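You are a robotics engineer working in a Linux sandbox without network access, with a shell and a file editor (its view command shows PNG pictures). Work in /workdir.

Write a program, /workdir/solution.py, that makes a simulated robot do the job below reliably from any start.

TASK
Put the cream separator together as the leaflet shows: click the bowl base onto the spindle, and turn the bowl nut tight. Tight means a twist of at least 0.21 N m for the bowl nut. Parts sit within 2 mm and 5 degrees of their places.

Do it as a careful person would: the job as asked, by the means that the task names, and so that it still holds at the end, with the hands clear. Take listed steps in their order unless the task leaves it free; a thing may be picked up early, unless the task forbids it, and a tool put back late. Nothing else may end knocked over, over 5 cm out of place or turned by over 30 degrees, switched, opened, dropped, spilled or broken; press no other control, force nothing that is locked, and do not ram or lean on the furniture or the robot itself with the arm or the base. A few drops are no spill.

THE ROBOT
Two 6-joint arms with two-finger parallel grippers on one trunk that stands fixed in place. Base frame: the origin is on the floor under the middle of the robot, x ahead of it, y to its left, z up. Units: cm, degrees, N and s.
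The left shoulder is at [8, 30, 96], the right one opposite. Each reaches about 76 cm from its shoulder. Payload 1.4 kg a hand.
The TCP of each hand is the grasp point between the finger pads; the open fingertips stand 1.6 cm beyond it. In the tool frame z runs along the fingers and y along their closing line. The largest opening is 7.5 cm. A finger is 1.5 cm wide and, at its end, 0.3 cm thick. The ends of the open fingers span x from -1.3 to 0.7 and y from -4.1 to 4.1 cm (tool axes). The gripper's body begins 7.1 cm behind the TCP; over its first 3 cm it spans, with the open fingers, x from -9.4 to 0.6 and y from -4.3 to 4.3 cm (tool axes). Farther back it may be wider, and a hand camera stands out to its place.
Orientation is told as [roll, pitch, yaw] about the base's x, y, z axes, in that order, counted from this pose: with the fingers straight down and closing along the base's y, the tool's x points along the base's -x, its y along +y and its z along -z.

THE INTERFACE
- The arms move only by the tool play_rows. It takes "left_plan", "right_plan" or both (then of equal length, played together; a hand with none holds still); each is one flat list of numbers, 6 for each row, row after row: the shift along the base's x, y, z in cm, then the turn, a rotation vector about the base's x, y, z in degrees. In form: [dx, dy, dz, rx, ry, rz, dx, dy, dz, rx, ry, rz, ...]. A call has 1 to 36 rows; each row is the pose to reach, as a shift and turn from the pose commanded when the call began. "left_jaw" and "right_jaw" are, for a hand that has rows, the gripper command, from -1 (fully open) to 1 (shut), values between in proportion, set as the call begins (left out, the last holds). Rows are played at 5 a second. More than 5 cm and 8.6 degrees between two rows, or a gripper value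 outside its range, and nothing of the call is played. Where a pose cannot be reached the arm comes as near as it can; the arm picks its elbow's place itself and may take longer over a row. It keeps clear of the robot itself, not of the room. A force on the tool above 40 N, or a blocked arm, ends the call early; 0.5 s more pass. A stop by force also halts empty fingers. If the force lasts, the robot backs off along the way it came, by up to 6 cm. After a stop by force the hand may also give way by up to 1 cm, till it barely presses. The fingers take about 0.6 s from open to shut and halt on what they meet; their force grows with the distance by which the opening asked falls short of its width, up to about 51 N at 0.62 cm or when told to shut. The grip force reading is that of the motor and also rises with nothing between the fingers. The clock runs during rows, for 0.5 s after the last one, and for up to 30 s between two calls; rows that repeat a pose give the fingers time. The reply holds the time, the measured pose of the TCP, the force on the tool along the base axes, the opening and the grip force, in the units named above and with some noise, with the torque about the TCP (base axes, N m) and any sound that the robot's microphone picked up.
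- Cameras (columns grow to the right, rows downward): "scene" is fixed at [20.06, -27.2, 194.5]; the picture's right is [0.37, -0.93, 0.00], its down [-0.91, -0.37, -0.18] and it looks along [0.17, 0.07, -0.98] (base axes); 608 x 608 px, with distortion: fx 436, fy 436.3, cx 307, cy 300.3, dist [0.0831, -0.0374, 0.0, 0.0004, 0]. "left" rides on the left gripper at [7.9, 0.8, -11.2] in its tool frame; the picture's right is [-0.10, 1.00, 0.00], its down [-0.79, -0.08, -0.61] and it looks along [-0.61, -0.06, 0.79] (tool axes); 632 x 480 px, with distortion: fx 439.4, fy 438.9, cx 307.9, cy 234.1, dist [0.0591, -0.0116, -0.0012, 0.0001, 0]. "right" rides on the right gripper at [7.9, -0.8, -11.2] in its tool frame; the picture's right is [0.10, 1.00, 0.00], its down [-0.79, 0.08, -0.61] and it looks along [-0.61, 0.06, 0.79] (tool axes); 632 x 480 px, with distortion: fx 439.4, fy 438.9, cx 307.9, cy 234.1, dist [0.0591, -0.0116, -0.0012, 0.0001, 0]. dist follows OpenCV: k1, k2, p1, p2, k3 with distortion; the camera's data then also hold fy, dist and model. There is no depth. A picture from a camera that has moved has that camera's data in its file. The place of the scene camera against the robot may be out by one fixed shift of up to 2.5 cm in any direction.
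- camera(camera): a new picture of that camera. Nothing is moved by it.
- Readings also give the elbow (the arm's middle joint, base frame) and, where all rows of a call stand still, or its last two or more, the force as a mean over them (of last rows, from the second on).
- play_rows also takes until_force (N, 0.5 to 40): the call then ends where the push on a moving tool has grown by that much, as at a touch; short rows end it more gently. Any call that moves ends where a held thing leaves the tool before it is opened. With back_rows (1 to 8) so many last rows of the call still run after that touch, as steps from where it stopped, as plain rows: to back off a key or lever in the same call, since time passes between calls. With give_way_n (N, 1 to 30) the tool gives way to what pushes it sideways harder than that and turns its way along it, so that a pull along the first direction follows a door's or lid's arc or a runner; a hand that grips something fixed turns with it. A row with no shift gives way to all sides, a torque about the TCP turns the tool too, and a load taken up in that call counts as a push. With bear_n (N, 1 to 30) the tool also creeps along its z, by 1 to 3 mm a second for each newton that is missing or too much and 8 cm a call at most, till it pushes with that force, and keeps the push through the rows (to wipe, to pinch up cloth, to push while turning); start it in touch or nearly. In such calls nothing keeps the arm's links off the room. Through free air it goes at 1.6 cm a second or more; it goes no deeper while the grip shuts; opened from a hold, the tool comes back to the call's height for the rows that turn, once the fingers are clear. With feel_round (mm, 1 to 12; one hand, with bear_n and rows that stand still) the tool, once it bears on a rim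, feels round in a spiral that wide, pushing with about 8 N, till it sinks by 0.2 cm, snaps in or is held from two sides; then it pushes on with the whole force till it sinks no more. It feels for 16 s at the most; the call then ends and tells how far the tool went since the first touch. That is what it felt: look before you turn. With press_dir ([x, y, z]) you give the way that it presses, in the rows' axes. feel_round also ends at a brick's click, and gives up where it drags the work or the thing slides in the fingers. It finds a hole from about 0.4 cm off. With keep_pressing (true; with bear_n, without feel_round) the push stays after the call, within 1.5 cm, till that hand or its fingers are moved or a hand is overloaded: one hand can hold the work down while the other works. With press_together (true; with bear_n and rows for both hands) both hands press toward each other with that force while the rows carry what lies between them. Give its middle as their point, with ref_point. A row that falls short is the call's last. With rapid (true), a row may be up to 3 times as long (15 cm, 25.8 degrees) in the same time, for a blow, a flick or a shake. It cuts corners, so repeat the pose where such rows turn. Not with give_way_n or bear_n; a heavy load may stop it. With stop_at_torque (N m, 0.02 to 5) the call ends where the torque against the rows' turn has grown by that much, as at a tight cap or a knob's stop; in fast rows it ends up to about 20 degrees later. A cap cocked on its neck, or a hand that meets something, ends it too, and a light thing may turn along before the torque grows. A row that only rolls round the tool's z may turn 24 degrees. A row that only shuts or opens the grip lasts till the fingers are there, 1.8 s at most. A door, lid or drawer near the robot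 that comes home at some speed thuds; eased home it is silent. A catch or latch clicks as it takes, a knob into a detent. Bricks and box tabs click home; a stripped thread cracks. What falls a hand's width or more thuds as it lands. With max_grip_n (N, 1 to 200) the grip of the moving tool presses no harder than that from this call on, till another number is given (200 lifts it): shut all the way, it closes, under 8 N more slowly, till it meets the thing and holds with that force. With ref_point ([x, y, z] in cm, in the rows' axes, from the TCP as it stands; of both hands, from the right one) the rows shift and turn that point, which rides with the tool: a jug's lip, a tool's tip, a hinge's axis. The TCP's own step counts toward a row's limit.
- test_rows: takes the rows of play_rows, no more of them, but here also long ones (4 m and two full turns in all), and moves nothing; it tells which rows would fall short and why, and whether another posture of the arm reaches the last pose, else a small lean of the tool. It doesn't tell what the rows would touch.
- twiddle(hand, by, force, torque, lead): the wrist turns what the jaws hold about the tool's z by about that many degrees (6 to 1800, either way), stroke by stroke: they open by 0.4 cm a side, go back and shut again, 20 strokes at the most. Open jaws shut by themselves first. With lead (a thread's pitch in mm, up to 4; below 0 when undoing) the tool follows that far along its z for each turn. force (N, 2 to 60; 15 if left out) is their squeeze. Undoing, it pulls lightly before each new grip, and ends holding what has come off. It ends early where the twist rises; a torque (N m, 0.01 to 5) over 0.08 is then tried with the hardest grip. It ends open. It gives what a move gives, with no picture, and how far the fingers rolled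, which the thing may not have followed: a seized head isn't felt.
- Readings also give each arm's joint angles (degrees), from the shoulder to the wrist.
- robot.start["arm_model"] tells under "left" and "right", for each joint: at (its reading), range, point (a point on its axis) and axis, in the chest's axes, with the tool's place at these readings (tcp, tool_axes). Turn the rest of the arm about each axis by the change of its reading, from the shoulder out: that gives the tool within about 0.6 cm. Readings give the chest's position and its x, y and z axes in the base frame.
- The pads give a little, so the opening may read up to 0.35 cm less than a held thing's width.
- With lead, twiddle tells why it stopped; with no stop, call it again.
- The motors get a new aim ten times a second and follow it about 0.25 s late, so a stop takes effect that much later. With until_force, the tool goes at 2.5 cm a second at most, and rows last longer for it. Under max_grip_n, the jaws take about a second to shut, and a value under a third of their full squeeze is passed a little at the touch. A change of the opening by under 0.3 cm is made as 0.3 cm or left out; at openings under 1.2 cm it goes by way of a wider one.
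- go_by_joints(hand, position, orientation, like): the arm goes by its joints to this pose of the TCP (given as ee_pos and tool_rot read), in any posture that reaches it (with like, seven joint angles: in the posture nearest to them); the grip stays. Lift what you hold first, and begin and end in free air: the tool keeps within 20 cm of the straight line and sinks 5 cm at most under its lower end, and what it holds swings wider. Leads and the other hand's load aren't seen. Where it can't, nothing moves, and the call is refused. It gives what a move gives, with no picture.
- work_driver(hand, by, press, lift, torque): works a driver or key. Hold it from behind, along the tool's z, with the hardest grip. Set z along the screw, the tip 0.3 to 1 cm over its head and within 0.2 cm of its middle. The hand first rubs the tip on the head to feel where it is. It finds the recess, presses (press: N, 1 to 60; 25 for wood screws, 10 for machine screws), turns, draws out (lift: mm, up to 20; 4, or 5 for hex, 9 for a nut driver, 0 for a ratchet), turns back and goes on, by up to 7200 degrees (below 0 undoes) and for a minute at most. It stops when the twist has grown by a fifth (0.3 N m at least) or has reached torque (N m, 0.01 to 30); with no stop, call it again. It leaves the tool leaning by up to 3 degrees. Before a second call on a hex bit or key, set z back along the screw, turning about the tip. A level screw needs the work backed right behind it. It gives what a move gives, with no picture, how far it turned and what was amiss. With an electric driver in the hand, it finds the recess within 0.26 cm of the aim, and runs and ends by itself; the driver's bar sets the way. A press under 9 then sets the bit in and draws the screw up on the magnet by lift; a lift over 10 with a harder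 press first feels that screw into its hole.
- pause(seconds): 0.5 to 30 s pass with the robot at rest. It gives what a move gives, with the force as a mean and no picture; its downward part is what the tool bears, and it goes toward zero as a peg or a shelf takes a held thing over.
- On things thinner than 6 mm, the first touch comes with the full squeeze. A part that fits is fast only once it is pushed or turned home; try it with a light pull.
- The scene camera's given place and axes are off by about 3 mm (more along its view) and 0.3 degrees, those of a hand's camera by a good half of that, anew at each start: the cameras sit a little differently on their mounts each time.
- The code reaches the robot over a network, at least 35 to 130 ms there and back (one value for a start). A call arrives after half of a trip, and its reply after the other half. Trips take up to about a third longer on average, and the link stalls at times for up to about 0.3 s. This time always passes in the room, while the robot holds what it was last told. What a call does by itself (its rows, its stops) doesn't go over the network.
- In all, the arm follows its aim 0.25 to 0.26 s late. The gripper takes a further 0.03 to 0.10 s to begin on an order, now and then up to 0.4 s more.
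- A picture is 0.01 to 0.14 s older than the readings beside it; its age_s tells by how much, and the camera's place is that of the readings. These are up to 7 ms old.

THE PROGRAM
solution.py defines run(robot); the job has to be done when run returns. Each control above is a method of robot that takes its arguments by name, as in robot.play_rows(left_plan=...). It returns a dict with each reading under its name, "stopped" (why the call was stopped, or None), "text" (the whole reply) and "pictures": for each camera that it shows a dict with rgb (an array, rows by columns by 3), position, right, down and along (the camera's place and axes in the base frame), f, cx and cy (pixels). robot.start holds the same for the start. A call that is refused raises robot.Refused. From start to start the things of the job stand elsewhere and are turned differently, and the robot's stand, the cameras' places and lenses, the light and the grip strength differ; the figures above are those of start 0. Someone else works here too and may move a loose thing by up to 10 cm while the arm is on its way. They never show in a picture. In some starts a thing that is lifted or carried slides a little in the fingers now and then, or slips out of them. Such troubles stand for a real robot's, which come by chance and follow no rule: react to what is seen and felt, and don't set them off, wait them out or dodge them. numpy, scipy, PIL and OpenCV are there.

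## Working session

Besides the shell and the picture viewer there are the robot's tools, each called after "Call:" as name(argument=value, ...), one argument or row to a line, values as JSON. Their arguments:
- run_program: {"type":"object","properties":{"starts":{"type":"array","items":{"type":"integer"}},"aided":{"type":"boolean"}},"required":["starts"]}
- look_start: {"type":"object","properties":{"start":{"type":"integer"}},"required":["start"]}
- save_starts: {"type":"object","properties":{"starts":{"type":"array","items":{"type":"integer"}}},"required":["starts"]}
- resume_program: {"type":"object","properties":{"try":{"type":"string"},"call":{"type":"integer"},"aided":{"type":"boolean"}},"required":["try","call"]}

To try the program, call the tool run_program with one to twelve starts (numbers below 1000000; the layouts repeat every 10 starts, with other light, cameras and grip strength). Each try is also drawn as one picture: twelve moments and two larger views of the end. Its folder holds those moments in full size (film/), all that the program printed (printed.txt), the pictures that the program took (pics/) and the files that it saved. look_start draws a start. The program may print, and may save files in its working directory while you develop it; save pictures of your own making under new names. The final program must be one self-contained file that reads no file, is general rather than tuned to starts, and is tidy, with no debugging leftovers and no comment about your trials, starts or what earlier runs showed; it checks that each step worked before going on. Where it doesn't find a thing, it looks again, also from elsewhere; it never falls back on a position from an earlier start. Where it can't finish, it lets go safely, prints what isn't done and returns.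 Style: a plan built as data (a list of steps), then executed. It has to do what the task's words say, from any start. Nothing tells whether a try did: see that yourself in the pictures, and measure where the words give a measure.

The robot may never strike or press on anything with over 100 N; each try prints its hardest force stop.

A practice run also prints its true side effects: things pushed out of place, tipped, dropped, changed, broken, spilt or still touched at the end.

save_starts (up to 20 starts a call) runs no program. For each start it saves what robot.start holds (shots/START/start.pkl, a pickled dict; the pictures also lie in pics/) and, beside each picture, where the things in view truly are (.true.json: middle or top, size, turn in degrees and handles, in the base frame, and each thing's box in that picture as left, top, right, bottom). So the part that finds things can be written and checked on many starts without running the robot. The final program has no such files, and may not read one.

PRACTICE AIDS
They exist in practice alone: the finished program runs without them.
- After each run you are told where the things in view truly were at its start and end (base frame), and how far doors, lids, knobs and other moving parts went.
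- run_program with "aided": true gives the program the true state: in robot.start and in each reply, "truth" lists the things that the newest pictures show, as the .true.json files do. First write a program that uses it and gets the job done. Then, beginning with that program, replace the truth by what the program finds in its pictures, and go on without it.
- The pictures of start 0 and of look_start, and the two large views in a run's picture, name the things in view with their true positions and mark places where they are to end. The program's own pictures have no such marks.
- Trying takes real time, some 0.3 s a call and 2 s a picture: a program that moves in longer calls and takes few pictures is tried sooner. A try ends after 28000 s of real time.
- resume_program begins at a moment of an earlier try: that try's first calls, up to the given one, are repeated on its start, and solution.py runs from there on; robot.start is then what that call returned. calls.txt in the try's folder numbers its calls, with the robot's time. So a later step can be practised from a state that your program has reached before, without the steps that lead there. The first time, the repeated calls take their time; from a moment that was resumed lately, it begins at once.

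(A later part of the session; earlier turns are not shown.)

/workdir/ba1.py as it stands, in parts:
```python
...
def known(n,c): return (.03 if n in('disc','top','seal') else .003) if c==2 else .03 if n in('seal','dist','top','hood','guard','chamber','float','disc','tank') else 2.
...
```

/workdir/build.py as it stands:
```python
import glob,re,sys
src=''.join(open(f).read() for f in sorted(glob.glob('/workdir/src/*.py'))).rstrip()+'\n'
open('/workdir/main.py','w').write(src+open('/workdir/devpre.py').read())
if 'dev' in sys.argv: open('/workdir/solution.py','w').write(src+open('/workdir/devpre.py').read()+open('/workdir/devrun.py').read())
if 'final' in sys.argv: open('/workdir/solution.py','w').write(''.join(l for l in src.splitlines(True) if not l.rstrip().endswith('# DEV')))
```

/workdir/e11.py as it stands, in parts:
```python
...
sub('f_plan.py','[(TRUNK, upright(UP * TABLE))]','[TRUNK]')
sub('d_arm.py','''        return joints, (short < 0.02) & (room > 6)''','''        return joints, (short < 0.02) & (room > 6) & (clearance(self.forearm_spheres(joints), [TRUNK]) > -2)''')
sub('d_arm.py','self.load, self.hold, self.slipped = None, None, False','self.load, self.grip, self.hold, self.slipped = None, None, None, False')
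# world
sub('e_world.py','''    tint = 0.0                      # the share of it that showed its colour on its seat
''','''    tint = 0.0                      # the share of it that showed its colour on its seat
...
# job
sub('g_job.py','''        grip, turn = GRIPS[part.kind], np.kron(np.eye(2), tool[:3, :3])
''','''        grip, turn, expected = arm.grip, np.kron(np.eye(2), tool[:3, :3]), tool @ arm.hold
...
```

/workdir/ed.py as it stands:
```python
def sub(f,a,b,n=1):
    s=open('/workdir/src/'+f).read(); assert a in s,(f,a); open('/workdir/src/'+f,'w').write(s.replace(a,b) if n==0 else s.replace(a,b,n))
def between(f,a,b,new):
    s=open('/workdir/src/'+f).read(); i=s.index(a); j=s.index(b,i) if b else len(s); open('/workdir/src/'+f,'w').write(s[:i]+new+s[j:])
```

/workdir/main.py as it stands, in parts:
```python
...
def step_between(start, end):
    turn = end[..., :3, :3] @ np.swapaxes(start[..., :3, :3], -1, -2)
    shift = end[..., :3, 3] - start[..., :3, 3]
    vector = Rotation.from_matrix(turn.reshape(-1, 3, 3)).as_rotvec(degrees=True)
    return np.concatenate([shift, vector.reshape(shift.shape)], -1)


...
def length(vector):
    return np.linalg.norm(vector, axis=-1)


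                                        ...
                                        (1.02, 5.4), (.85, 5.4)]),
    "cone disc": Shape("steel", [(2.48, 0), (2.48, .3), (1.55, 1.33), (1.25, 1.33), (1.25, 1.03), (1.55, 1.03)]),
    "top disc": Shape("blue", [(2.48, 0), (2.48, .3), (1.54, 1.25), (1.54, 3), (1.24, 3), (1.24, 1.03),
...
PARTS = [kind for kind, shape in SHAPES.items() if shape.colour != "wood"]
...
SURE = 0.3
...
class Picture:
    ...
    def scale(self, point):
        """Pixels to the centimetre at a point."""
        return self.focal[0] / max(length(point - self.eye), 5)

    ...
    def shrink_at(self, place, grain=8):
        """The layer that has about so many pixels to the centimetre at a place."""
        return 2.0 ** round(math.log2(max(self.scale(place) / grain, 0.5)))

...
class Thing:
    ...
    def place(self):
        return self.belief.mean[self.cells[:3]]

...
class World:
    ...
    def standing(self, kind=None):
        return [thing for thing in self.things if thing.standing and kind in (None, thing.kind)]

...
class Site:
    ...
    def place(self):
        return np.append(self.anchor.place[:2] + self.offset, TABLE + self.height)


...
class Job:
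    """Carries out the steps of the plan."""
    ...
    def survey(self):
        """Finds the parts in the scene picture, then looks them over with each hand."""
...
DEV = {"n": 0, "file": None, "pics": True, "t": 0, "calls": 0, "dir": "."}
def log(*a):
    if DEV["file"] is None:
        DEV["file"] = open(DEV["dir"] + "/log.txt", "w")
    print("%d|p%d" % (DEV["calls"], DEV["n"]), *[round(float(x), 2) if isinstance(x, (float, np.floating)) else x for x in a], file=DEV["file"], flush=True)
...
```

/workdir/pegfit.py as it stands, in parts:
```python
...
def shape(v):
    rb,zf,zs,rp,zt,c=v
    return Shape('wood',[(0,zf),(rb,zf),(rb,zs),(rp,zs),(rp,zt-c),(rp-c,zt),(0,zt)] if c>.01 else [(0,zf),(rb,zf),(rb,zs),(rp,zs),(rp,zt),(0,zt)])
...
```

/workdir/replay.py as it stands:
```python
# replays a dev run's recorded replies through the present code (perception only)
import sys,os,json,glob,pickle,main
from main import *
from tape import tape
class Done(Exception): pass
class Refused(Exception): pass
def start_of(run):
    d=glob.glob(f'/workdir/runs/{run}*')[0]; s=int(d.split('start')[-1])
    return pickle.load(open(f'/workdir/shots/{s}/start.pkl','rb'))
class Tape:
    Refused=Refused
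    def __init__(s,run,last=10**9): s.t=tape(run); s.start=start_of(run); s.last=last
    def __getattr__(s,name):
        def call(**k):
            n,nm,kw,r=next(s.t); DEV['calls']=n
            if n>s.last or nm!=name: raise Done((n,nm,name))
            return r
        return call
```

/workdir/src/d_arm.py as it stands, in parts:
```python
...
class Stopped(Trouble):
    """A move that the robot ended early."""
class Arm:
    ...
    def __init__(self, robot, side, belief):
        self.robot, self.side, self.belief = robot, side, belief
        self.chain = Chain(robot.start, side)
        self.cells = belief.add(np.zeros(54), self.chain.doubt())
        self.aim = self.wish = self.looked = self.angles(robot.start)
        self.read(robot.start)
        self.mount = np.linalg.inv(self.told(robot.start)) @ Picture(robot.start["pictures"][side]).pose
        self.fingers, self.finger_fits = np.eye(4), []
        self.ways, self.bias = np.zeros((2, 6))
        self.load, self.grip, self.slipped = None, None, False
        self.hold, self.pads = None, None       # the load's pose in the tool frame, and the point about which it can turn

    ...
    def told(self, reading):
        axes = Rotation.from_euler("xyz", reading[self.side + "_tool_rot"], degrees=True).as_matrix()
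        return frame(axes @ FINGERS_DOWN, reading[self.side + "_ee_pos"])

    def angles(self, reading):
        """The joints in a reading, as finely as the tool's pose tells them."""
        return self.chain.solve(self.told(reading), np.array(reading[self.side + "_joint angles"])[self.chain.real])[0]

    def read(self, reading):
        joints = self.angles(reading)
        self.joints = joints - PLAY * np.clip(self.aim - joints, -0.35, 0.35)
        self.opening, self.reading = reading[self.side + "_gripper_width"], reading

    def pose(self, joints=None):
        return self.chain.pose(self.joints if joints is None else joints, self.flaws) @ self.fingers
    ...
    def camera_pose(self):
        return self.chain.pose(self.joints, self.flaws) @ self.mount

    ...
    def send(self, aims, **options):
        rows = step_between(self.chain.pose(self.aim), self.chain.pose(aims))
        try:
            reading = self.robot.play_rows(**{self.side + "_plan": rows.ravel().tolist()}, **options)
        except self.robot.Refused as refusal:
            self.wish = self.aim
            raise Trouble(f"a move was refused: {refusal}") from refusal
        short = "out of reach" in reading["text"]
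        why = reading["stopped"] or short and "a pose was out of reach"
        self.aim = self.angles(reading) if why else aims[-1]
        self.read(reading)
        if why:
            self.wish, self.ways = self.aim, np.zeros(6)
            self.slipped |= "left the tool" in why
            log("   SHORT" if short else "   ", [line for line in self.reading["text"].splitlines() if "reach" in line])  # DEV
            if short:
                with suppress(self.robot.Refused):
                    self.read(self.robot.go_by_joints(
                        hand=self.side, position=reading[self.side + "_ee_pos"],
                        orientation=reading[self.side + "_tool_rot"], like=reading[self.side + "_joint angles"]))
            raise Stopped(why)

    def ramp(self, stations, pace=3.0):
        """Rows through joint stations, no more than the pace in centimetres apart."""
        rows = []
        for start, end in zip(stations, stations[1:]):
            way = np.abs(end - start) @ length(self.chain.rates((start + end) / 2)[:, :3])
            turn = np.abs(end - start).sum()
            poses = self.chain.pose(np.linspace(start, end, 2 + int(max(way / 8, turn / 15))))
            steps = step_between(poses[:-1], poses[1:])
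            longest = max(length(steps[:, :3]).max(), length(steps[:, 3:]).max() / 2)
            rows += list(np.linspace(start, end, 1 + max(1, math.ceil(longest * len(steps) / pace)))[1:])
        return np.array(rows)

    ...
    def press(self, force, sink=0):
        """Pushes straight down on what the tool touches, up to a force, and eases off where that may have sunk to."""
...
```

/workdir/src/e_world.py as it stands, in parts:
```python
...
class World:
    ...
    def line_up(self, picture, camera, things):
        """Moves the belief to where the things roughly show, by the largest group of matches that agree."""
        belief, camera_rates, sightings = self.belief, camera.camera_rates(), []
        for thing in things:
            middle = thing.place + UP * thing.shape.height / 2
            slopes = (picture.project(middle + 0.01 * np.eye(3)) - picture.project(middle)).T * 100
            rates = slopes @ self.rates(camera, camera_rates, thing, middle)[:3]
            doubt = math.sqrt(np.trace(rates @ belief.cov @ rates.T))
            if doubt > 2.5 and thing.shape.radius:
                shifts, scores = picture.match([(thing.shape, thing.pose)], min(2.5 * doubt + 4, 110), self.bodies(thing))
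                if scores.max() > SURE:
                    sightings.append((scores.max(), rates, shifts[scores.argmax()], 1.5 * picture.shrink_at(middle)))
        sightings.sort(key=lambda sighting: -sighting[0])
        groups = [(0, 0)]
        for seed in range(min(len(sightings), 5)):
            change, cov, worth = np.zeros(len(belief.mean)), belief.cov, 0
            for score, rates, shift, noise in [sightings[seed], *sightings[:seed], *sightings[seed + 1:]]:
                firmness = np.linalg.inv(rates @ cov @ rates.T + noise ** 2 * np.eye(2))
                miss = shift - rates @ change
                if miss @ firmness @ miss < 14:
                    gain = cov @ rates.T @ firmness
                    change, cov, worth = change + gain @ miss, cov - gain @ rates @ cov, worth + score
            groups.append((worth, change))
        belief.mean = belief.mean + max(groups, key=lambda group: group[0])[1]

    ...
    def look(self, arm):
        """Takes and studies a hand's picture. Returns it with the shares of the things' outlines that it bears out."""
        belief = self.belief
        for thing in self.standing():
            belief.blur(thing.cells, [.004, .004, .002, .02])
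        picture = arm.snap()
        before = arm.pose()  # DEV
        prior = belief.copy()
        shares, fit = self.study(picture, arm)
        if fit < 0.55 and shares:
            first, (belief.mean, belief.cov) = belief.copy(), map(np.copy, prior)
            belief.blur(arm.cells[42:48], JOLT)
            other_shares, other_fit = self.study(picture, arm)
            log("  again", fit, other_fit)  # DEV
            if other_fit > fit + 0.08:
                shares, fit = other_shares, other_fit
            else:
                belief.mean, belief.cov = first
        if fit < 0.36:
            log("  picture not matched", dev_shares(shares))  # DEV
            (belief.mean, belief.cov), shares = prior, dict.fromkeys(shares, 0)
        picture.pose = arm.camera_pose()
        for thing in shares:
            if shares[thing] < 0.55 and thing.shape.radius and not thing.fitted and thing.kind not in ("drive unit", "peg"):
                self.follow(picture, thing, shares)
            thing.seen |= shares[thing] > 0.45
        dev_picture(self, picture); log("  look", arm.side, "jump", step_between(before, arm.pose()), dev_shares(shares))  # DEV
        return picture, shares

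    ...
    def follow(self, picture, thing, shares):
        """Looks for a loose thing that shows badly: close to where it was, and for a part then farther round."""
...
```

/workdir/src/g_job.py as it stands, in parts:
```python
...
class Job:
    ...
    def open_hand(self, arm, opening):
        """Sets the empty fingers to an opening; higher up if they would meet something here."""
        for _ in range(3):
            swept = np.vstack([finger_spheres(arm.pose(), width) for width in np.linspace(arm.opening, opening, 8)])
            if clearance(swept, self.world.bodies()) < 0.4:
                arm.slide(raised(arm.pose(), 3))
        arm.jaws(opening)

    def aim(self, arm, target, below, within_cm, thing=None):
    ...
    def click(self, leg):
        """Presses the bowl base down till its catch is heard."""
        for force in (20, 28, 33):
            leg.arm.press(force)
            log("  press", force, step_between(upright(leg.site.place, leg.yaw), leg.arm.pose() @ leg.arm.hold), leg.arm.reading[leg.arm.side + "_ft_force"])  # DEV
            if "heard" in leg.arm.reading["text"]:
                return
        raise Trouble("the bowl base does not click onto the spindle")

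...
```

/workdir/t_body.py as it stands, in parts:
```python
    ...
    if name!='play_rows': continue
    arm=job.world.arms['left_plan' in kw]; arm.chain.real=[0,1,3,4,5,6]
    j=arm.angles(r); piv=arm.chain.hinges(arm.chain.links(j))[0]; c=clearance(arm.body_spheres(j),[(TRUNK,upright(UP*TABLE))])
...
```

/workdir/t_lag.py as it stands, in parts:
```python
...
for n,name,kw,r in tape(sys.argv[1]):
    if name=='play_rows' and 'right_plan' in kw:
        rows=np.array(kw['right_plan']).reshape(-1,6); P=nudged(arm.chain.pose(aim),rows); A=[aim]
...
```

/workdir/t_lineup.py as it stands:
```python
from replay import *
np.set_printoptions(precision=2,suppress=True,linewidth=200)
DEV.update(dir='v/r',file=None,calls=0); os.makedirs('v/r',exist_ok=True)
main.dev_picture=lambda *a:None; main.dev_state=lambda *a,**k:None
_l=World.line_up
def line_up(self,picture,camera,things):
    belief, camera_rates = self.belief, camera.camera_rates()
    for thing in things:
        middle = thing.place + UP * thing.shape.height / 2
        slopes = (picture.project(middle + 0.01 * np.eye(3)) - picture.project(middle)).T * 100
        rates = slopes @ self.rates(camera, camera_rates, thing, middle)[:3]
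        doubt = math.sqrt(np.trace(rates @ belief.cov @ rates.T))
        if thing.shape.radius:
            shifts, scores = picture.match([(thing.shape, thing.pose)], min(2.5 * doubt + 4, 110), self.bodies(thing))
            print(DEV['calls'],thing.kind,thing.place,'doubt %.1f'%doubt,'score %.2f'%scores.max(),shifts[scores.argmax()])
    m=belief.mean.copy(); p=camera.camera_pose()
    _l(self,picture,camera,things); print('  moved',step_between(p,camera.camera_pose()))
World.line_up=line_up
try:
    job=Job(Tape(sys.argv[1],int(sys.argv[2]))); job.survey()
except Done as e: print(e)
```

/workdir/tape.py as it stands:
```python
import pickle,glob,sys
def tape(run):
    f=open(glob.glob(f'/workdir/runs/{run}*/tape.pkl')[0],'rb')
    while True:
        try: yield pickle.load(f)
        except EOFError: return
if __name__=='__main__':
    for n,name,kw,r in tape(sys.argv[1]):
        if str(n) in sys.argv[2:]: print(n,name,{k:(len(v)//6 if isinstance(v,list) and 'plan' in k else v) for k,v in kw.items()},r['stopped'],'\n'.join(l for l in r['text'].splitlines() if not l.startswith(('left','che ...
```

```bash
cd /workdir && cat > /tmp/e.py <<'E'
from ed import *
sub('e_world.py','''                if scores.max() > SURE:
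                    sightings.append((scores.max(), rates, shifts[scores.argmax()], 1.5 * picture.shrink_at(middle)))
''','''                for _ in range(3):
                    shift = shifts[scores.argmax()]
                    if scores.max() > SURE:
                        sightings.append((scores.max(), rates, shift, 1.5 * picture.shrink_at(middle)))
                    scores = scores * (length(shifts - shift) > 1.5 * max(thing.shape.radius, 2) * picture.scale(middle))
''')
sub('e_world.py','range(min(len(sightings), 5))','range(min(len(sightings), 10))')
sub('e_world.py','''        picture.pose = arm.camera_pose()
        for thing in shares:
            if shares[thing] < 0.55 and thing.shape.radius and not thing.fitted and thing.kind not in ("drive unit", "peg"):
                self.follow(picture, thing, shares)
''','''        picture.pose = arm.camera_pose()
        arm.matches += fit >= 0.36
        for thing in shares:
            loose = thing.shape.radius and not thing.fitted and thing.kind not in ("drive unit", "peg")
            if loose and shares[thing] < 0.55 and (arm.matches > 2 or fit > 0.55):
                self.follow(picture, thing, shares)
''')
sub('d_arm.py','''        self.aim = self.wish = self.looked = self.angles(robot.start)
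        self.read(robot.start)
''','''        self.aim = self.wish = self.looked = self.angles(robot.start)
        self.adrift, self.heard = False, False
        self.matches = 0                        # how many of its pictures have borne the belief out
        self.read(robot.start)
''')
sub('d_arm.py','''        self.opening, self.reading = reading[self.side + "_gripper_width"], reading
''','''        self.opening, self.reading = reading[self.side + "_gripper_width"], reading
        self.heard |= "heard" in reading["text"]
''')
between('d_arm.py','''        short = "out of reach" in reading["text"]
''','''    def ramp(self''','''        why = reading["stopped"] or "out of reach" in reading["text"] and "a pose was out of reach"
        self.aim = self.angles(reading) if why else aims[-1]
        self.read(reading)
        if why or self.adrift:
            log("   ANCHOR", why, [line for line in self.reading["text"].splitlines() if "reach" in line])  # DEV
            self.anchor()
        if why:
            self.wish, self.ways = self.aim, np.zeros(6)
            self.slipped |= "left the tool" in why
            raise Stopped(why)

    def anchor(self):
        """Commands the pose that the arm is at, since a stop leaves the commanded pose only roughly known."""
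        here, self.adrift = self.reading, True
        with suppress(self.robot.Refused):
            reading = self.robot.go_by_joints(hand=self.side, position=here[self.side + "_ee_pos"],
                                              orientation=here[self.side + "_tool_rot"],
                                              like=here[self.side + "_joint angles"])
            self.aim, self.adrift = self.angles(here), False
            self.read(reading)
            self.slipped |= "left the tool" in reading["text"]
            log("   anchored", step_between(self.told(here), self.told(reading)), reading["stopped"], reading["time_s"] - here["time_s"])  # DEV

''')
sub('g_job.py','''        for force in (20, 28, 33):
            leg.arm.press(force)''','''        leg.arm.heard = False
        for force in (20, 28, 33):
            leg.arm.press(force)''')
sub('g_job.py','''            if "heard" in leg.arm.reading["text"]:''','''            if leg.arm.heard:''')
E
cat ed.py; python3 - < /tmp/e.py; sed -n '/def send/,/def ramp/p' src/d_arm.py; python3 build.py; OMP_NUM_THREADS=1 python3 t_lineup.py 035_start114 6 | grep moved
```

```text
def sub(f,a,b,n=1):
    s=open('/workdir/src/'+f).read(); assert a in s,(f,a); open('/workdir/src/'+f,'w').write(s.replace(a,b) if n==0 else s.replace(a,b,n))
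def between(f,a,b,new):
    s=open('/workdir/src/'+f).read(); i=s.index(a); j=s.index(b,i) if b else len(s); open('/workdir/src/'+f,'w').write(s[:i]+new+s[j:])
    def send(self, aims, **options):
        rows = step_between(self.chain.pose(self.aim), self.chain.pose(aims))
        try:
            reading = self.robot.play_rows(**{self.side + "_plan": rows.ravel().tolist()}, **options)
        except self.robot.Refused as refusal:
            self.wish = self.aim
            raise Trouble(f"a move was refused: {refusal}") from refusal
        why = reading["stopped"] or "out of reach" in reading["text"] and "a pose was out of reach"
        self.aim = self.angles(reading) if why else aims[-1]
        self.read(reading)
        if why or self.adrift:
            log("   ANCHOR", why, [line for line in self.reading["text"].splitlines() if "reach" in line])  # DEV
            self.anchor()
        if why:
            self.wish, self.ways = self.aim, np.zeros(6)
            self.slipped |= "left the tool" in why
            raise Stopped(why)

    def anchor(self):
        """Commands the pose that the arm is at, since a stop leaves the commanded pose only roughly known."""
        here, self.adrift = self.reading, True
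        with suppress(self.robot.Refused):
            reading = self.robot.go_by_joints(hand=self.side, position=here[self.side + "_ee_pos"],
                                              orientation=here[self.side + "_tool_rot"],
                                              like=here[self.side + "_joint angles"])
            self.aim, self.adrift = self.angles(here), False
            self.read(reading)
            self.slipped |= "left the tool" in reading["text"]
            log("   anchored", step_between(self.told(here), self.told(reading)), reading["stopped"], reading["time_s"] - here["time_s"])  # DEV

    def ramp(self, stations, pace=3.0):
  moved [ 0.01  0.28 -0.51  1.99  0.29  1.06]
```

```bash
cd /workdir && cat > t_surv.py <<'E'
from replay import *
np.set_printoptions(precision=2,suppress=True,linewidth=200)
main.dev_picture=lambda *a:None; main.dev_state=lambda *a,**k:None
class Loose(Tape):
    def __init__(s,run):
        s.start=start_of(run); s.L=[]
        for x in tape(run):
            s.L.append(x)
            if x[0]>30: break
        s.i=0
    def camera(s,**k):
        while s.L[s.i][1]!='camera' or s.L[s.i][2]!=k: s.i+=1
        s.i+=1; DEV['calls']=s.i; return s.L[s.i-1][3]
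    def play_rows(s,**k):
        h='left_plan' if 'left_plan' in k else 'right_plan'; j=s.i
        while s.L[j][1]!='camera': j+=1
        c=[x for x in s.L[:j] if h in x[2]]
        return c[-1][3]
for run in sys.argv[1:]:
    os.makedirs('v/r'+run,exist_ok=True); DEV.update(dir='v/r'+run,file=None,calls=0)
    job=Job(Loose(run))
    try: job.survey()
    except Exception as e: print(run,repr(e))
    print(run,[ (t.kind,t.place.round(1).tolist()) for t in job.world.things if t.kind in PARTS and not t.seen], sorted(tuple(t.place.round(1)[:2].tolist()) for t in job.world.standing('cone disc')))
E
export OMP_NUM_THREADS=1; (python3 t_surv.py 035_start114 035_start103 035_start104 035_start105 & python3 t_surv.py 035_start107 035_start109 035_start112 035_start113; wait); grep -h -E "look|again|spot|not matched" v/r035_start114/log.txt | sed -E 's/ +/ /g' | cut -c1-200; grep -c -E "again|spot|not matched" v/r035*/log.txt
```

```text
035_start107 [] [(42.4, 30.5), (42.5, 22.3), (42.7, 14.1), (42.8, 5.9), (50.6, 30.6), (50.7, 22.4), (50.8, 14.2)]
035_start109 [] [(41.9, 30.6), (42.2, 22.4), (42.5, 14.2), (42.8, 6.0), (50.0, 30.9), (50.4, 22.7), (50.7, 14.5)]
035_start112 [] [(42.5, 23.3), (42.7, 15.1), (42.8, 6.9), (43.0, -1.3), (50.7, 23.5), (50.8, 15.3), (51.0, 7.1)]
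035_start113 [] [(40.8, 28.8), (40.9, 4.3), (40.9, 12.4), (40.9, 20.6), (49.0, 20.7), (49.0, 28.9), (49.1, 12.5)]
035_start114 [] [(41.7, 24.2), (41.8, 16.0), (41.9, 7.8), (42.0, -0.4), (49.9, 24.3), (50.0, 16.1), (50.1, 7.9)]
035_start103 [] [(40.6, 12.2), (40.6, 20.4), (40.6, 28.6), (40.7, 4.0), (48.8, 20.4), (48.8, 28.6), (48.9, 12.2)]
035_start104 [] [(41.7, 23.8), (41.8, 15.6), (41.9, 7.4), (42.0, -0.7), (49.8, 23.8), (49.9, 15.7), (50.0, 7.5)]
035_start105 [] [(39.8, -2.4), (40.1, 5.8), (40.3, 14.0), (40.6, 22.1), (48.3, 5.5), (48.5, 13.7), (48.8, 21.9)]
5|p0 look left jump [-0.23 0.89 -0.29 2.42 -0.23 1.38] top84 tank52 disc75 peg69 disc77 peg57 disc73 disc63 disc84 peg61 disc94 peg45 disc93 peg62 skim66 unit58
7|p0 look left jump [-0.16 -0.7 0.18 -0.23 0.17 0.29] top84 crea74 tank64 disc77 skim68 unit75
9|p0 look left jump [-0.1 0.03 -0.05 0.24 -0.11 -0. ] dist79 top90 tank80 base57 disc68 disc74 peg64 disc79 disc51 peg84 disc86 peg62 disc91 disc93 peg75 skim65 unit68
11|p0 look left jump [-0.04 0. -0. 0.15 -0.07 0. ] dist75 top92 guar90 seal77 stan100 crea70 base63 floa81 skim71 cham70 unit73
13|p0 look left jump [-0. -0.02 0.04 -0. -0.07 -0.05] dist75 guar91 base76 disc68 disc78 peg68 disc52 peg81 disc79 peg73 disc83 skim74 unit74
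16|p0 look right jump [-0.47 0.04 -0.17 0.43 2.43 1.11] top75 disc61 peg54 disc51 disc83 disc69 disc65 disc62 peg50 disc65 skim82 unit73
18|p0 look right jump [ 0.04 -0.31 0.19 -0.21 0.22 0.36] top88 tank71 disc72 peg51 disc72 peg53 disc75 peg66 disc93 disc97 skim58 unit74
20|p0 look right jump [-0.07 0.07 0.15 0.42 0.01 -0.16] dist69 top82 guar95 seal87 stan96 crea56 base87 disc88 disc62 skim41 cham75 unit81
22|p0 look right jump [ 0.02 -0. 0.05 -0.08 -0.02 -0.03] guar100 crea76 floa82 stop83 hold92 cham68 unit59
24|p0 look right jump [-0.02 -0.02 -0.01 -0.01 0.04 -0.03] nut90 guar98 seal89 stan91 crea76 floa73 hold91 cham76 hood80
v/r035_start103/log.txt:0
v/r035_start104/log.txt:0
v/r035_start105/log.txt:1
v/r035_start107/log.txt:0
v/r035_start109/log.txt:0
v/r035_start112/log.txt:0
v/r035_start113/log.txt:0
v/r035_start114/log.txt:0
```

```bash
cd /workdir && for s in 105 107 109 112; do echo == $s; grep -E "LEG|  left|lowered|TROUBLE|press|circled|centred" runs/035_start$s/log.txt | awk '/LEG bowl guard/{f=1} f' | sed -E -e 's/ +/ /g' -e 's/\[ /[/g' -e 's/(^|[^0-9])0\./\1./g' | cut -c1-130; done
```

```text
== 105
731|p144 LEG bowl guard right 40 1 swing 6.49 1.9 to [58.09 -13.22 81.83] elbow 109.28 63.7
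782|p158 lowered [.01 .09 -.03] .03 [-.6, -.9, 1.0]
785|p159 left [-.05 .06 -.02] .98 [-.07 .05 -.01 -.1 .2 -. ] tint .57
785|p159 LEG skim spout right 45 -1 swing -44.7 11.89 to [58.08 -13.19 86.83] elbow 44.31 72.64
830|p169 lowered [.01 -. .07] .13 [-.4, .0, -.5]
834|p170 left [.01 .04 -.01] .71 [.03 .05 -.03 -.04 .15 1.25] tint .64
849|p174 LEG cream spout right 50 -1 swing 26.43 -38.11 to [58.13 -13.19 88.83] elbow 44.61 88.48
874|p180 lowered [.05 -.01 .16] .37 [.2, 1.3, .7]
878|p181 left [.04 -.05 -.02] .76 [.05 -.05 -.02 -.14 .18 -3.75] tint .86
878|p181 TROUBLE the cream spout does not sit in its place 
878|p181 LEG cream spout right 40 -1 swing -11.8 -8.12 to [58.11 -13.18 88.83] elbow 76.24 73.34
903|p187 lowered [.01 -.08 .04] .41 [-.2, .8, .1]
907|p188 left [.03 -.12 -.02] .78 [.01 -.14 -.02 -.14 .26 .43] tint .84
907|p188 LEG float chamber right 40 0 swing 4.2 1.97 to [58.12 -13.27 90.75] elbow 97.69 67.53
939|p195 lowered [.03 -.11 .11] .34 [.5, 1.1, -1.3]
942|p196 left [-. .01 -.03] .65 [-.02 .01 -.03 -.08 .14 -. ] tint .77
942|p196 LEG milk float right 40 0 swing -3.57 1.94 to [58.11 -13.25 92.73] elbow 56.84 63.64
967|p202 lowered [-.12 -.07 .1 ] .09 [2.7, 1.2, .7]
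969|p203 centred [.02 -.03 .38]
972|p204 left [.04 -.04 .01] .79 [.07 -.05 .02 .51 -1.17 . ] tint .71
972|p204 LEG milk tank left 35 -1 swing -4.84 -6.7 to [41.8 -18. 74. ] elbow 56.5 56.64
989|p208 lowered [.15 -.15 .03] .36 [.7, -.8, .1]
991|p208 LEG milk tank right 40 1 swing 1.06 11.96 to [58.12 -13.26 94.68] elbow 134.53 55.78
1015|p213 lowered [-.01 -.01 .06] .25 [1.7, .8, -.1]
1018|p214 left [-.05 -.01 -.03] .76 [-.06 -. -.03 -.16 .3 . ] tint .06
1018|p214 LEG tank stopper right 60 0 swing -1.93 1.94 to [58.08 -13.27 95.42] elbow 51.37 84.13
1043|p219 lowered [.1 -.02 1.24] .47 [.6, -.1, 1.7]
1045|p219 press 12 [-.15 .16 .32] .73 [.1, -.2, .6]
1047|p219 press 12 [.2 -.06 -.1 ] .16 [.4, -.9, 2.3]
1049|p219 press 19 [.29 -.17 -.13] .59 [-2.7, -.7, 1.8]
1051|p219 press 25 [.31 .07 -.13] .59 [-2.5, -.9, 2.5]
1055|p220 left [-.02 .04 .1 ] .87 [-.01 .06 .01 -.23 1.01 . ] tint .94
== 107
530|p129 LEG bowl guard right 40 1 swing 9.93 2.43 to [58.42 -13.61 81.83] elbow 106.41 63.52
557|p136 lowered [.15 .01 .17] .52 [-.4, .5, -1.1]
560|p137 left [.04 -.01 .04] .98 [.04 -.01 .04 -.18 .16 -. ] tint .5
560|p137 LEG skim spout right 45 1 swing 11.36 33.72 to [42.43 -12. 74. ] elbow 45.76 139.35
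584|p142 lowered [-.01 .02 .11] .36 [.1, -.3, .5]
586|p142 LEG skim spout right 40 -1 swing -46.8 22.41 to [58.44 -13.6 86.83] elbow 131.41 51.85
622|p151 lowered [.05 -.03 .18] .33 [1.9, .1, -1.4]
626|p152 left [-. -.01 -.02] .72 [-.02 -.01 -.02 -.17 .54 .67] tint .71
626|p152 LEG cream spout right 45 1 swing 35.38 -27.61 to [58.42 -13.6 88.83] elbow 45.7 57.18
651|p158 lowered [.14 .16 .32] .72 [.0, .6, .0]
655|p159 left [. -.01 -.03] .76 [. . -.05 -.06 .29 .58] tint .83
655|p159 LEG float chamber right 40 0 swing 4.84 2.41 to [58.43 -13.61 90.75] elbow 95.23 66.88
676|p164 lowered [.11 .01 .35] .6 [1.3, -.4, -.5]
679|p165 left [.03 -.02 . ] .75 [.01 -.03 .01 -.02 .21 -. ] tint .85
679|p165 LEG milk float right 40 0 swing -4.1 2.43 to [58.45 -13.61 92.73] elbow 90.37 62.78
713|p172 lowered [.07 -.04 .08] .54 [2.4, 2.1, 1.0]
716|p173 left [.01 -.02 -. ] .95 [.03 -. -.01 .84 -1.38 . ] tint .6
716|p173 LEG milk tank left 30 -1 swing -15.05 -2.32 to [42.43 -10. 74. ] elbow 51.92 73.85
738|p178 lowered [.21 -.28 .09] .16 [-.5, .1, 1.2]
740|p178 LEG milk tank right 40 1 swing 11.04 12.43 to [58.46 -13.61 94.68] elbow 128.33 54.9
767|p185 lowered [.05 -.05 .42] .34 [2.7, 1.4, -.3]
770|p186 left [-.01 -.07 -.03] .73 [-.05 -.04 -.06 .15 .39 -. ] tint .79
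770|p186 LEG tank stopper right 50 0 swing -4.76 2.49 to [58.45 -13.69 95.42] elbow 50.97 64.31
801|p191 lowered [.16 .05 1.53] .6 [1.7, .5, 2.0]
803|p191 press 12 [-.47 -.02 .62] .89 [.8, .2, -.6]
805|p191 press 12 [-.47 -.12 .07] .69 [-3.8, -1.3, -3.7]
807|p191 press 19 [-.44 -.15 .02] .3 [-1.4, .1, -1.7]
809|p191 press 25 [-.41 -.05 .02] .21 [-.8, -.4, -1.4]
813|p192 left [-.02 -.01 -.1 ] .88 [-.03 .02 -.07 .57 -.46 . ] tint .91
== 109
584|p142 LEG bowl guard right 40 1 swing 9.33 2.15 to [57.85 -13.53 81.83] elbow 108.5 64.0
626|p154 lowered [.12 .03 .06] .21 [.0, 1.1, -.8]
629|p155 left [.01 -.01 -. ] .97 [.01 -.01 -.01 -.2 .22 -. ] tint .63
629|p155 LEG skim spout right 45 1 swing 2.3 50.98 to [42.05 -10. 74. ] elbow 42.78 131.84
651|p160 lowered [.03 .18 .14] .24 [.0, -.6, 3.0]
653|p160 LEG skim spout right 40 -1 swing -29.03 12.19 to [57.85 -13.54 86.83] elbow 132.86 63.11
693|p170 lowered [.03 -.04 .09] .38 [-.4, -.8, .2]
697|p171 left [. .02 -.04] .68 [-.02 .02 -.08 .07 .2 -.54] tint .73
716|p175 LEG cream spout right 45 -1 swing -10.69 -17.79 to [57.88 -13.53 88.83] elbow 46.71 84.37
741|p182 lowered [.04 -.04 .17] .27 [.6, -.1, .6]
745|p183 left [.03 -.03 -.02] .74 [.04 -.03 -.05 .01 -.19 9.48] tint .77
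745|p183 TROUBLE the cream spout does not sit in its place 
745|p183 LEG cream spout right 40 1 swing 11.7 2.18 to [57.87 -13.52 88.83] elbow 76.54 71.26
771|p190 lowered [-.01 .04 .18] .28 [1.3, -.1, .4]
775|p191 left [-.06 -.01 -.04] .77 [-.06 .01 -.1 .06 . -.08] tint .81
775|p191 LEG float chamber right 40 0 swing -7.14 2.17 to [57.84 -13.53 90.75] elbow 78.21 68.2
785|p193 TROUBLE the float chamber has slid in the fingers 
796|p196 LEG float chamber right 35 0 swing -2.23 2.17 to [57.84 -13.52 90.75] elbow 111.72 56.2
821|p202 lowered [. -.03 .19] .22 [3.2, .3, -.4]
824|p203 left [-.01 .01 -.04] .76 [-.04 .01 -.04 -.01 .37 -. ] tint .93
824|p203 LEG milk float right 40 0 swing 4.87 2.17 to [57.85 -13.52 92.73] elbow 52.29 63.96
847|p209 lowered [-.06 .05 .08] .09 [3.3, 1.1, .1]
850|p210 left [-.01 .04 . ] .82 [-. .06 -. .9 -1.23 . ] tint .61
850|p210 LEG milk tank left 35 -1 swing -5.44 -12.03 to [42.05 -10. 74. ] elbow 54.15 87.01
871|p215 lowered [.08 -.05 .05] .05 [-.7, -.2, -1.2]
873|p215 LEG milk tank right 40 1 swing 10.95 12.17 to [57.84 -13.52 94.68] elbow 128.59 56.15
887|p218 TROUBLE the milk tank has slid in the fingers 
898|p221 LEG milk tank right 35 -1 swing -12.31 -27.83 to [57.85 -13.52 94.68] elbow 113.24 47.31
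918|p226 lowered [.12 -.01 .14] .29 [2.7, 1.5, -.4]
921|p227 left [-.06 -. -.03] .65 [-.1 -.01 -.02 .06 .42 . ] tint .95
921|p227 LEG tank stopper right 50 0 swing -.45 2.15 to [57.79 -13.52 95.42] elbow 120.05 65.5
942|p232 lowered [.1 .05 1.18] .24 [3.1, 1.6, .6]
944|p232 press 12 [-.05 -.04 .74] .11 [.2, .7, -1.3]
946|p232 press 12 [-.05 -.1 .59] .21 [3.2, 1.6, .6]
948|p232 press 12 [-.1 .28 .57] .33 [-.1, -.5, .7]
950|p232 press 19 [-.23 .07 .03] .41 [-1.4, .3, -1.2]
952|p232 press 25 [-.17 .05 .01] .33 [-.2, .2, -1.1]
956|p233 left [-.02 .01 -.1 ] .85 [-.01 . -.14 -.22 .36 . ] tint .92
== 112
450|p113 LEG bowl guard right 40 1 swing 7.94 2.01 to [58.41 -13.23 81.83] elbow 110.93 63.0
481|p123 lowered [.01 .08 .21] .16 [.0, .0, -.3]
484|p124 left [-.04 .02 -.01] .94 [-.04 .02 -.01 -.17 .14 -. ] tint .6
484|p124 LEG skim spout left 45 -1 swing -32.76 -12.88 to [40.92 -24. 74. ] elbow 42.63 58.74
508|p130 lowered [-.05 .05 .14] .65 [-2.4, 4.9, .7]
510|p130 LEG skim spout right 40 1 swing -19.25 32.02 to [58.41 -13.23 86.83] elbow 135.66 75.02
535|p136 lowered [-.01 .05 -. ] .32 [.9, -.4, .1]
539|p137 left [-.01 .03 -.02] .76 [-. .04 -.03 -.03 .06 -1.66] tint .64
539|p137 LEG cream spout right 45 1 swing 33.45 -28.02 to [58.42 -13.22 88.83] elbow 65.67 56.8
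566|p145 lowered [.02 -.02 .21] .21 [.3, 1.2, .7]
570|p146 left [.01 .01 -.02] .72 [.02 .02 -.04 .18 -.11 1.15] tint .83
570|p146 LEG float chamber right 40 0 swing 2.94 1.99 to [58.43 -13.23 90.75] elbow 97.21 67.09
594|p152 lowered [.12 .03 .07] .3 [1.9, .4, .1]
597|p153 left [.01 .02 -.02] .85 [.03 .03 -.04 -.05 -.03 -. ] tint .78
597|p153 LEG milk float right 40 0 swing .18 1.99 to [58.45 -13.23 92.73] elbow 90.34 62.83
619|p159 lowered [-.02 .04 .08] .24 [1.5, .7, .7]
622|p160 left [-.01 .03 -. ] .81 [. .06 -.01 .73 -1.13 . ] tint .63
622|p160 LEG milk tank left 35 -1 swing -5.77 -6.03 to [40.92 -18. 74. ] elbow 59.37 57.09
641|p164 lowered [-.1 -.12 .11] .32 [.9, .1, .2]
643|p164 LEG milk tank right 40 1 swing .94 11.97 to [58.46 -13.21 94.68] elbow 136.38 54.83
664|p169 lowered [-. .02 .05] .32 [2.4, 1.1, .5]
667|p170 left [-.04 .01 -.01] .87 [-.06 .01 .01 -.11 .42 . ] tint .9
667|p170 LEG tank stopper right 50 0 swing 3.11 1.94 to [58.43 -13.19 95.42] elbow 62.75 64.24
689|p175 lowered [.02 .02 1.35] .24 [.3, -.7, 1.3]
691|p175 press 12 [-.21 -. 1.22] .07 [1.5, .9, .2]
693|p175 press 19 [-.23 .08 .62] .36 [.5, -.4, -1.2]
695|p175 press 19 [-.16 -.01 .59] .34 [1.8, .7, 2.5]
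697|p175 press 25 [-.21 .09 .03] .36 [.2, .8, -.3]
701|p176 left [-.03 . -.06] .89 [-.03 -. -.05 .04 -.19 . ] tint .91
```

```bash
cd /workdir && cat src/b_shapes.py | sed -n '/^SHAPES/,$p'; sed -n '/^class Site/,/^def plan_leg/p' src/f_plan.py | head -120
```

```text
SHAPES = {
    "drive unit": Shape("red", [(0, .78), (4.37, .78), (4.37, 7.02), (5.59, 7.02), (5.59, 7.8), (4.57, 7.8),
                                (4.57, 8.16), (4.3, 8.45), (4.2, 8.45), (4.2, 7.8), (.98, 7.8), (.98, 8.15),
                                (.47, 8.15), (.47, 9.3), (.3, 9.53), (0, 9.53)],
                        [Block((-5.37, 5.37), (-6.14, 6.14), (0, .76), "red"),
                         Block((4.4, 8.8), (-.8, .8), (1, 6.5), "steel", False),
                         Block((8.8, 14), (-1, 1), (1, 3), "wood", False)]),
    "bowl base": Shape("steel", [(0, 0), (3.18, 0), (3.18, .74), (2.55, .74), (2.55, 1.65), (.8, 1.65), (.8, 9.5),
                                 (.64, 9.72), (0, 9.72)]),
    "bowl seal": Shape("red", [(2.75, 0), (3.14, 0), (3.14, .39), (2.75, .39)]),
    "milk distributor": Shape("brass", [(.85, 0), (2.48, 0), (2.48, .3), (1.5, 1.39), (1.18, 1.39), (1.18, 5.2),
                                        (1.02, 5.4), (.85, 5.4)]),
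    "cone disc": Shape("steel", [(2.48, 0), (2.48, .3), (1.55, 1.33), (1.25, 1.33), (1.25, 1.03), (1.55, 1.03)]),
    "top disc": Shape("blue", [(2.48, 0), (2.48, .3), (1.54, 1.25), (1.54, 3), (1.24, 3), (1.24, 1.03),
                               (1.5, 1.03)]),
    "bowl hood": Shape("steel", [(2.77, 0), (3.13, 0), (3.13, 4.18), (1.99, 5.31), (1.99, 7.2), (.85, 7.2),
                                 (.85, 6.8), (1.66, 6.8), (1.66, 5.2), (2.77, 3.9)]),
    "bowl nut": Shape("brass", [(.83, 0), (1.59, 0), (1.59, 1.24), (.83, 1.24)]),
    "bowl guard": Shape("red", [(4.68, 0), (5.04, 0), (5.04, 5.4), (4.68, 5.4)]),
    "skim spout": Shape("steel", [(4.2, 0), (4.55, 0), (4.55, .47), (5.47, .47), (5.47, 2.43), (5.19, 2.43),
                                  (5.19, .8), (3.85, .8), (2.85, 1.84), (2.49, 1.84), (3.5, .78), (3.5, .47),
                                  (4.2, .47)],
                        channel(10.9, 1.03, "steel")),
    "cream spout": Shape("brass", [(4.75, 0), (5.05, 0), (5.05, .47), (5.47, .47), (5.47, 2.41), (5.2, 2.41),
                                   (5.2, .8), (2.75, .8), (2.55, 1.82), (2.2, 1.82), (2.36, .49), (4.75, .47)],
                         channel(9.6, .72, "brass")),
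    "float chamber": Shape("steel", [(0, 0), (5.03, 0), (5.03, .47), (5.5, .47), (5.5, .72), (2.58, 1.39),
                                     (2.58, 1.65), (3.15, 1.65), (3.15, 4.47), (2.9, 4.47), (2.9, 1.95), (0, 1.95)]),
    "milk float": Shape("white", [(0, 0), (2.59, 0), (2.59, .7), (.7, .92), (.7, 2.04), (0, 2.04)]),
    "milk tank": Shape("steel", [(0, 0), (2.75, 0), (2.75, .59), (3.6, .59), (6.9, 3.4), (6.9, 6.54), (6.48, 6.54),
                                 (6.48, 3.5), (3.4, .94), (1.08, .94), (1.08, 2.48), (.82, 2.48), (.66, 2.28),
                                 (.66, .94), (0, .94)]),
    "tank stopper": Shape("black", [(0, 0), (.58, 0), (.58, 6.53), (1.11, 6.53), (1.11, 7.7), (.9, 7.89), (0, 7.89)]),
    "holder": Shape("wood", [(0, 0), (2.39, 0), (2.39, .67), (1.39, .67), (1.39, 2.93), (.7, 2.93), (.7, .67),
                             (0, .67)]),
    "peg": Shape("wood", [(0, 1.01), (1.49, 1.01), (1.49, 3.03), (1.14, 3.03), (1.14, 3.4), (0, 3.4)],
                 [Block((-4.2, 4.2), (-4.2, 4.2), (0, .9), "wood", False)]),
    "seal stand": Shape("wood", [], [Block((-2.96, 2.96), (-3.76, 3.76), (0, .77), "wood"),
                                     Block((-.68, .68), (-3.78, 3.78), (.77, 1.98), "wood")]),
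}

TRUNK = Shape("white", [(0, 0), (16.5, 0), (16.5, 30), (0, 30)]), upright(UP * TABLE)
PARTS = [kind for kind, shape in SHAPES.items() if shape.colour != "wood"]
# What a part waits on, and how high above the table its foot is then.
STANDS = {"bowl seal": ("seal stand", 2.0), "cone disc": ("peg", 2.1), "top disc": ("peg", 2.1),
          "tank stopper": ("holder", .67)}


def levels_of(kind):
    """The heights at which a loose part's foot can be: on its stand, if it has one, and on the table."""
    return [TABLE + STANDS[kind][1], TABLE] if kind in STANDS else [TABLE]


class Site:
    """A place for a part, counted from another thing."""
    anchor: Thing
    height: float               # of the part's foot above the table
    hover: float                # the height above that from which it is lowered
    mouth: float = 0            # the height above it at which it first has to fit
    drop: float = 0             # the height above it at which the fingers have to let go
    within: float = 0.25        # how closely it has to be lined up
    offset: tuple = (0, 0)
    yaw: float = 0
    hidden: bool = False        # whether the part goes out of sight on its way down
    unguided: bool = False      # whether nothing centres it there

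    @property
    def stand(self):
        return None if self.anchor.kind in PARTS else self.anchor

    @property
    def place(self):
        return np.append(self.anchor.place[:2] + self.offset, TABLE + self.height)


@dataclass
class Leg:
    """One arm's move of a part to a site."""
    grip: Grip
    arm: Arm
    pitch: float
    side: int
    heading: float              # the tool's yaw less the part's
    site: Site = None
    yaw: float = 0              # the part's at the site
    cost: float = 0
    lie: np.ndarray = None      # how the part is tipped there, if at all

    def tool(self, height, out=0, left=0):
        """The tool's pose that has the part at a height above the site, and so far outward and to the left of it."""
        shift = spin(UP * self.arm.azimuth(self.site.place)) @ [out, left - self.side * self.grip.sag, height]
        pose = upright(self.site.place + shift, self.yaw)
        return (pose if self.lie is None else pose @ self.lie) @ np.linalg.inv(self.arm.hold)


def stand_site(stand, kind):
    height = STANDS[kind][1]
    top = stand.shape.height - height
    return Site(stand, height, top + 1.9, top, within=0.07 if kind == "tank stopper" else 0.09)


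def table_site(anchor, place):
    return Site(anchor, 0, 2.5, offset=(place - anchor.place)[:2])


def room_for(world, part, poses):
    """Which of these poses on the table keep a part, and its way up from there, clear of the others."""
    points = np.concatenate([carry(raised(poses, height), part.shape.hull()) for height in (0.6, 3, 5.5)], -2)
    return clearance(spheres_at(points, 0.0), world.bodies(part)) > 0.55


def effort(arm, tools, rise, opening, bodies):
    """How awkward each tool pose is among some bodies, with a rise above it; infinite where it cannot be taken."""
    ways_up = np.stack([raised(tools, height) for height in (0, rise / 2, rise + 2.5)], 1)
    joints, reached = arm.reaches(ways_up)
    costs, joints = np.full(len(tools), math.inf), joints[reached.all(1)]
    if len(joints):
        fingers = clearance(finger_spheres(ways_up[reached.all(1)], opening), bodies).min(1)
        body = clearance(arm.body_spheres(joints), bodies).min(1)
        cramp = np.maximum(joints[..., 2] - 135, 46 - joints[..., 2]).max(1, initial=0)
        cost = (cramp / 10) ** 2 + 4 * np.maximum(0.5 - fingers, 0) + np.maximum(2.5 - body, 0)
        costs[reached.all(1)] = np.where((fingers > 0.03) & (body > 0.3), cost, math.inf)
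    return costs


def holds(world, part, grip, pose, rise, room, leeway=15):
    """The ways to hold a part at a pose, with a rise above it free: {way: (cost, heading)}.

    A way is an arm, a pitch within the leeway, a side and, for a part that is not round, the heading.
    """
    place, yaw = pose[:3, 3], bearing(pose[:, 0])
    pitches, found = [pitch for pitch in range(20, 75, 5) if abs(pitch - grip.pitch) <= leeway], {}
    for arm in [arm for arm in world.arms if arm.distance(place) < 80]:
        swing = 65 if part.shape.blocks else 45
        headings = [h for h in range(-180, 180, 10) if abs(wrap(yaw + h - arm.azimuth(place) - grip.swing)) < swing]
        ways = list(itertools.product(pitches, (1, -1) if grip.aside else (0,), headings))
        tools = np.array([grip.tool(place, yaw + heading, pitch, side) for pitch, side, heading in ways])
        costs = effort(arm, tools, rise, grip.opening(room), world.bodies(part) + [(part.shape, pose)])
        for (pitch, side, heading), tool, cost in zip(ways, tools, costs):
            swung = wrap(yaw + heading - arm.azimuth(tool[:3, 3]) - grip.swing)
            cost += ((pitch - grip.pitch) / 15) ** 2 + (swung / 30) ** 2 + part.failures.count((arm, pitch))
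            way = (arm, pitch, side, heading if part.shape.blocks else None)
            if cost < found.get(way, (math.inf,))[0]:
                found[way] = (cost, heading)
    return found


def best_hold(world, part, grip, pose):
    """The arm, the tool's yaw and the pitch that suit best to work on a part where it is."""
    ways = holds(world, part, grip, pose, 2.5, grip.gap)
    if not ways:
        raise Trouble(f"no hand gets at the {part.kind}")
    (arm, pitch, _, _), (_, heading) = min(ways.items(), key=lambda way: way[1][0])
    return arm, bearing(pose[:, 0]) + heading, pitch


def best_leg(grip, starts, ends, site, yaw):
    """The cheapest leg between the holds at two places, or None."""
    legs = [Leg(grip, *way[:3], starts[way][1], site, yaw + ends[way][1] - starts[way][1], starts[way][0] + ends[way][0])
            for way in starts if way in ends]
    return min(legs, key=lambda leg: leg.cost, default=None)


def empty_stands(world, part):
    """The sites on empty stands of a part's kind that both arms reach best."""
    taken = [other.stand for other in world.standing()]
    stands = world.standing(STANDS[part.kind][0]) if part.kind in STANDS else []
    empty = [stand for stand in stands if stand.seen and stand not in taken]
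    empty.sort(key=lambda stand: max(arm.distance(stand.place) for arm in world.arms))
    return [stand_site(stand, part.kind) for stand in empty[:3]]


def empty_spots(world, part, arms=None, reach=56):
```

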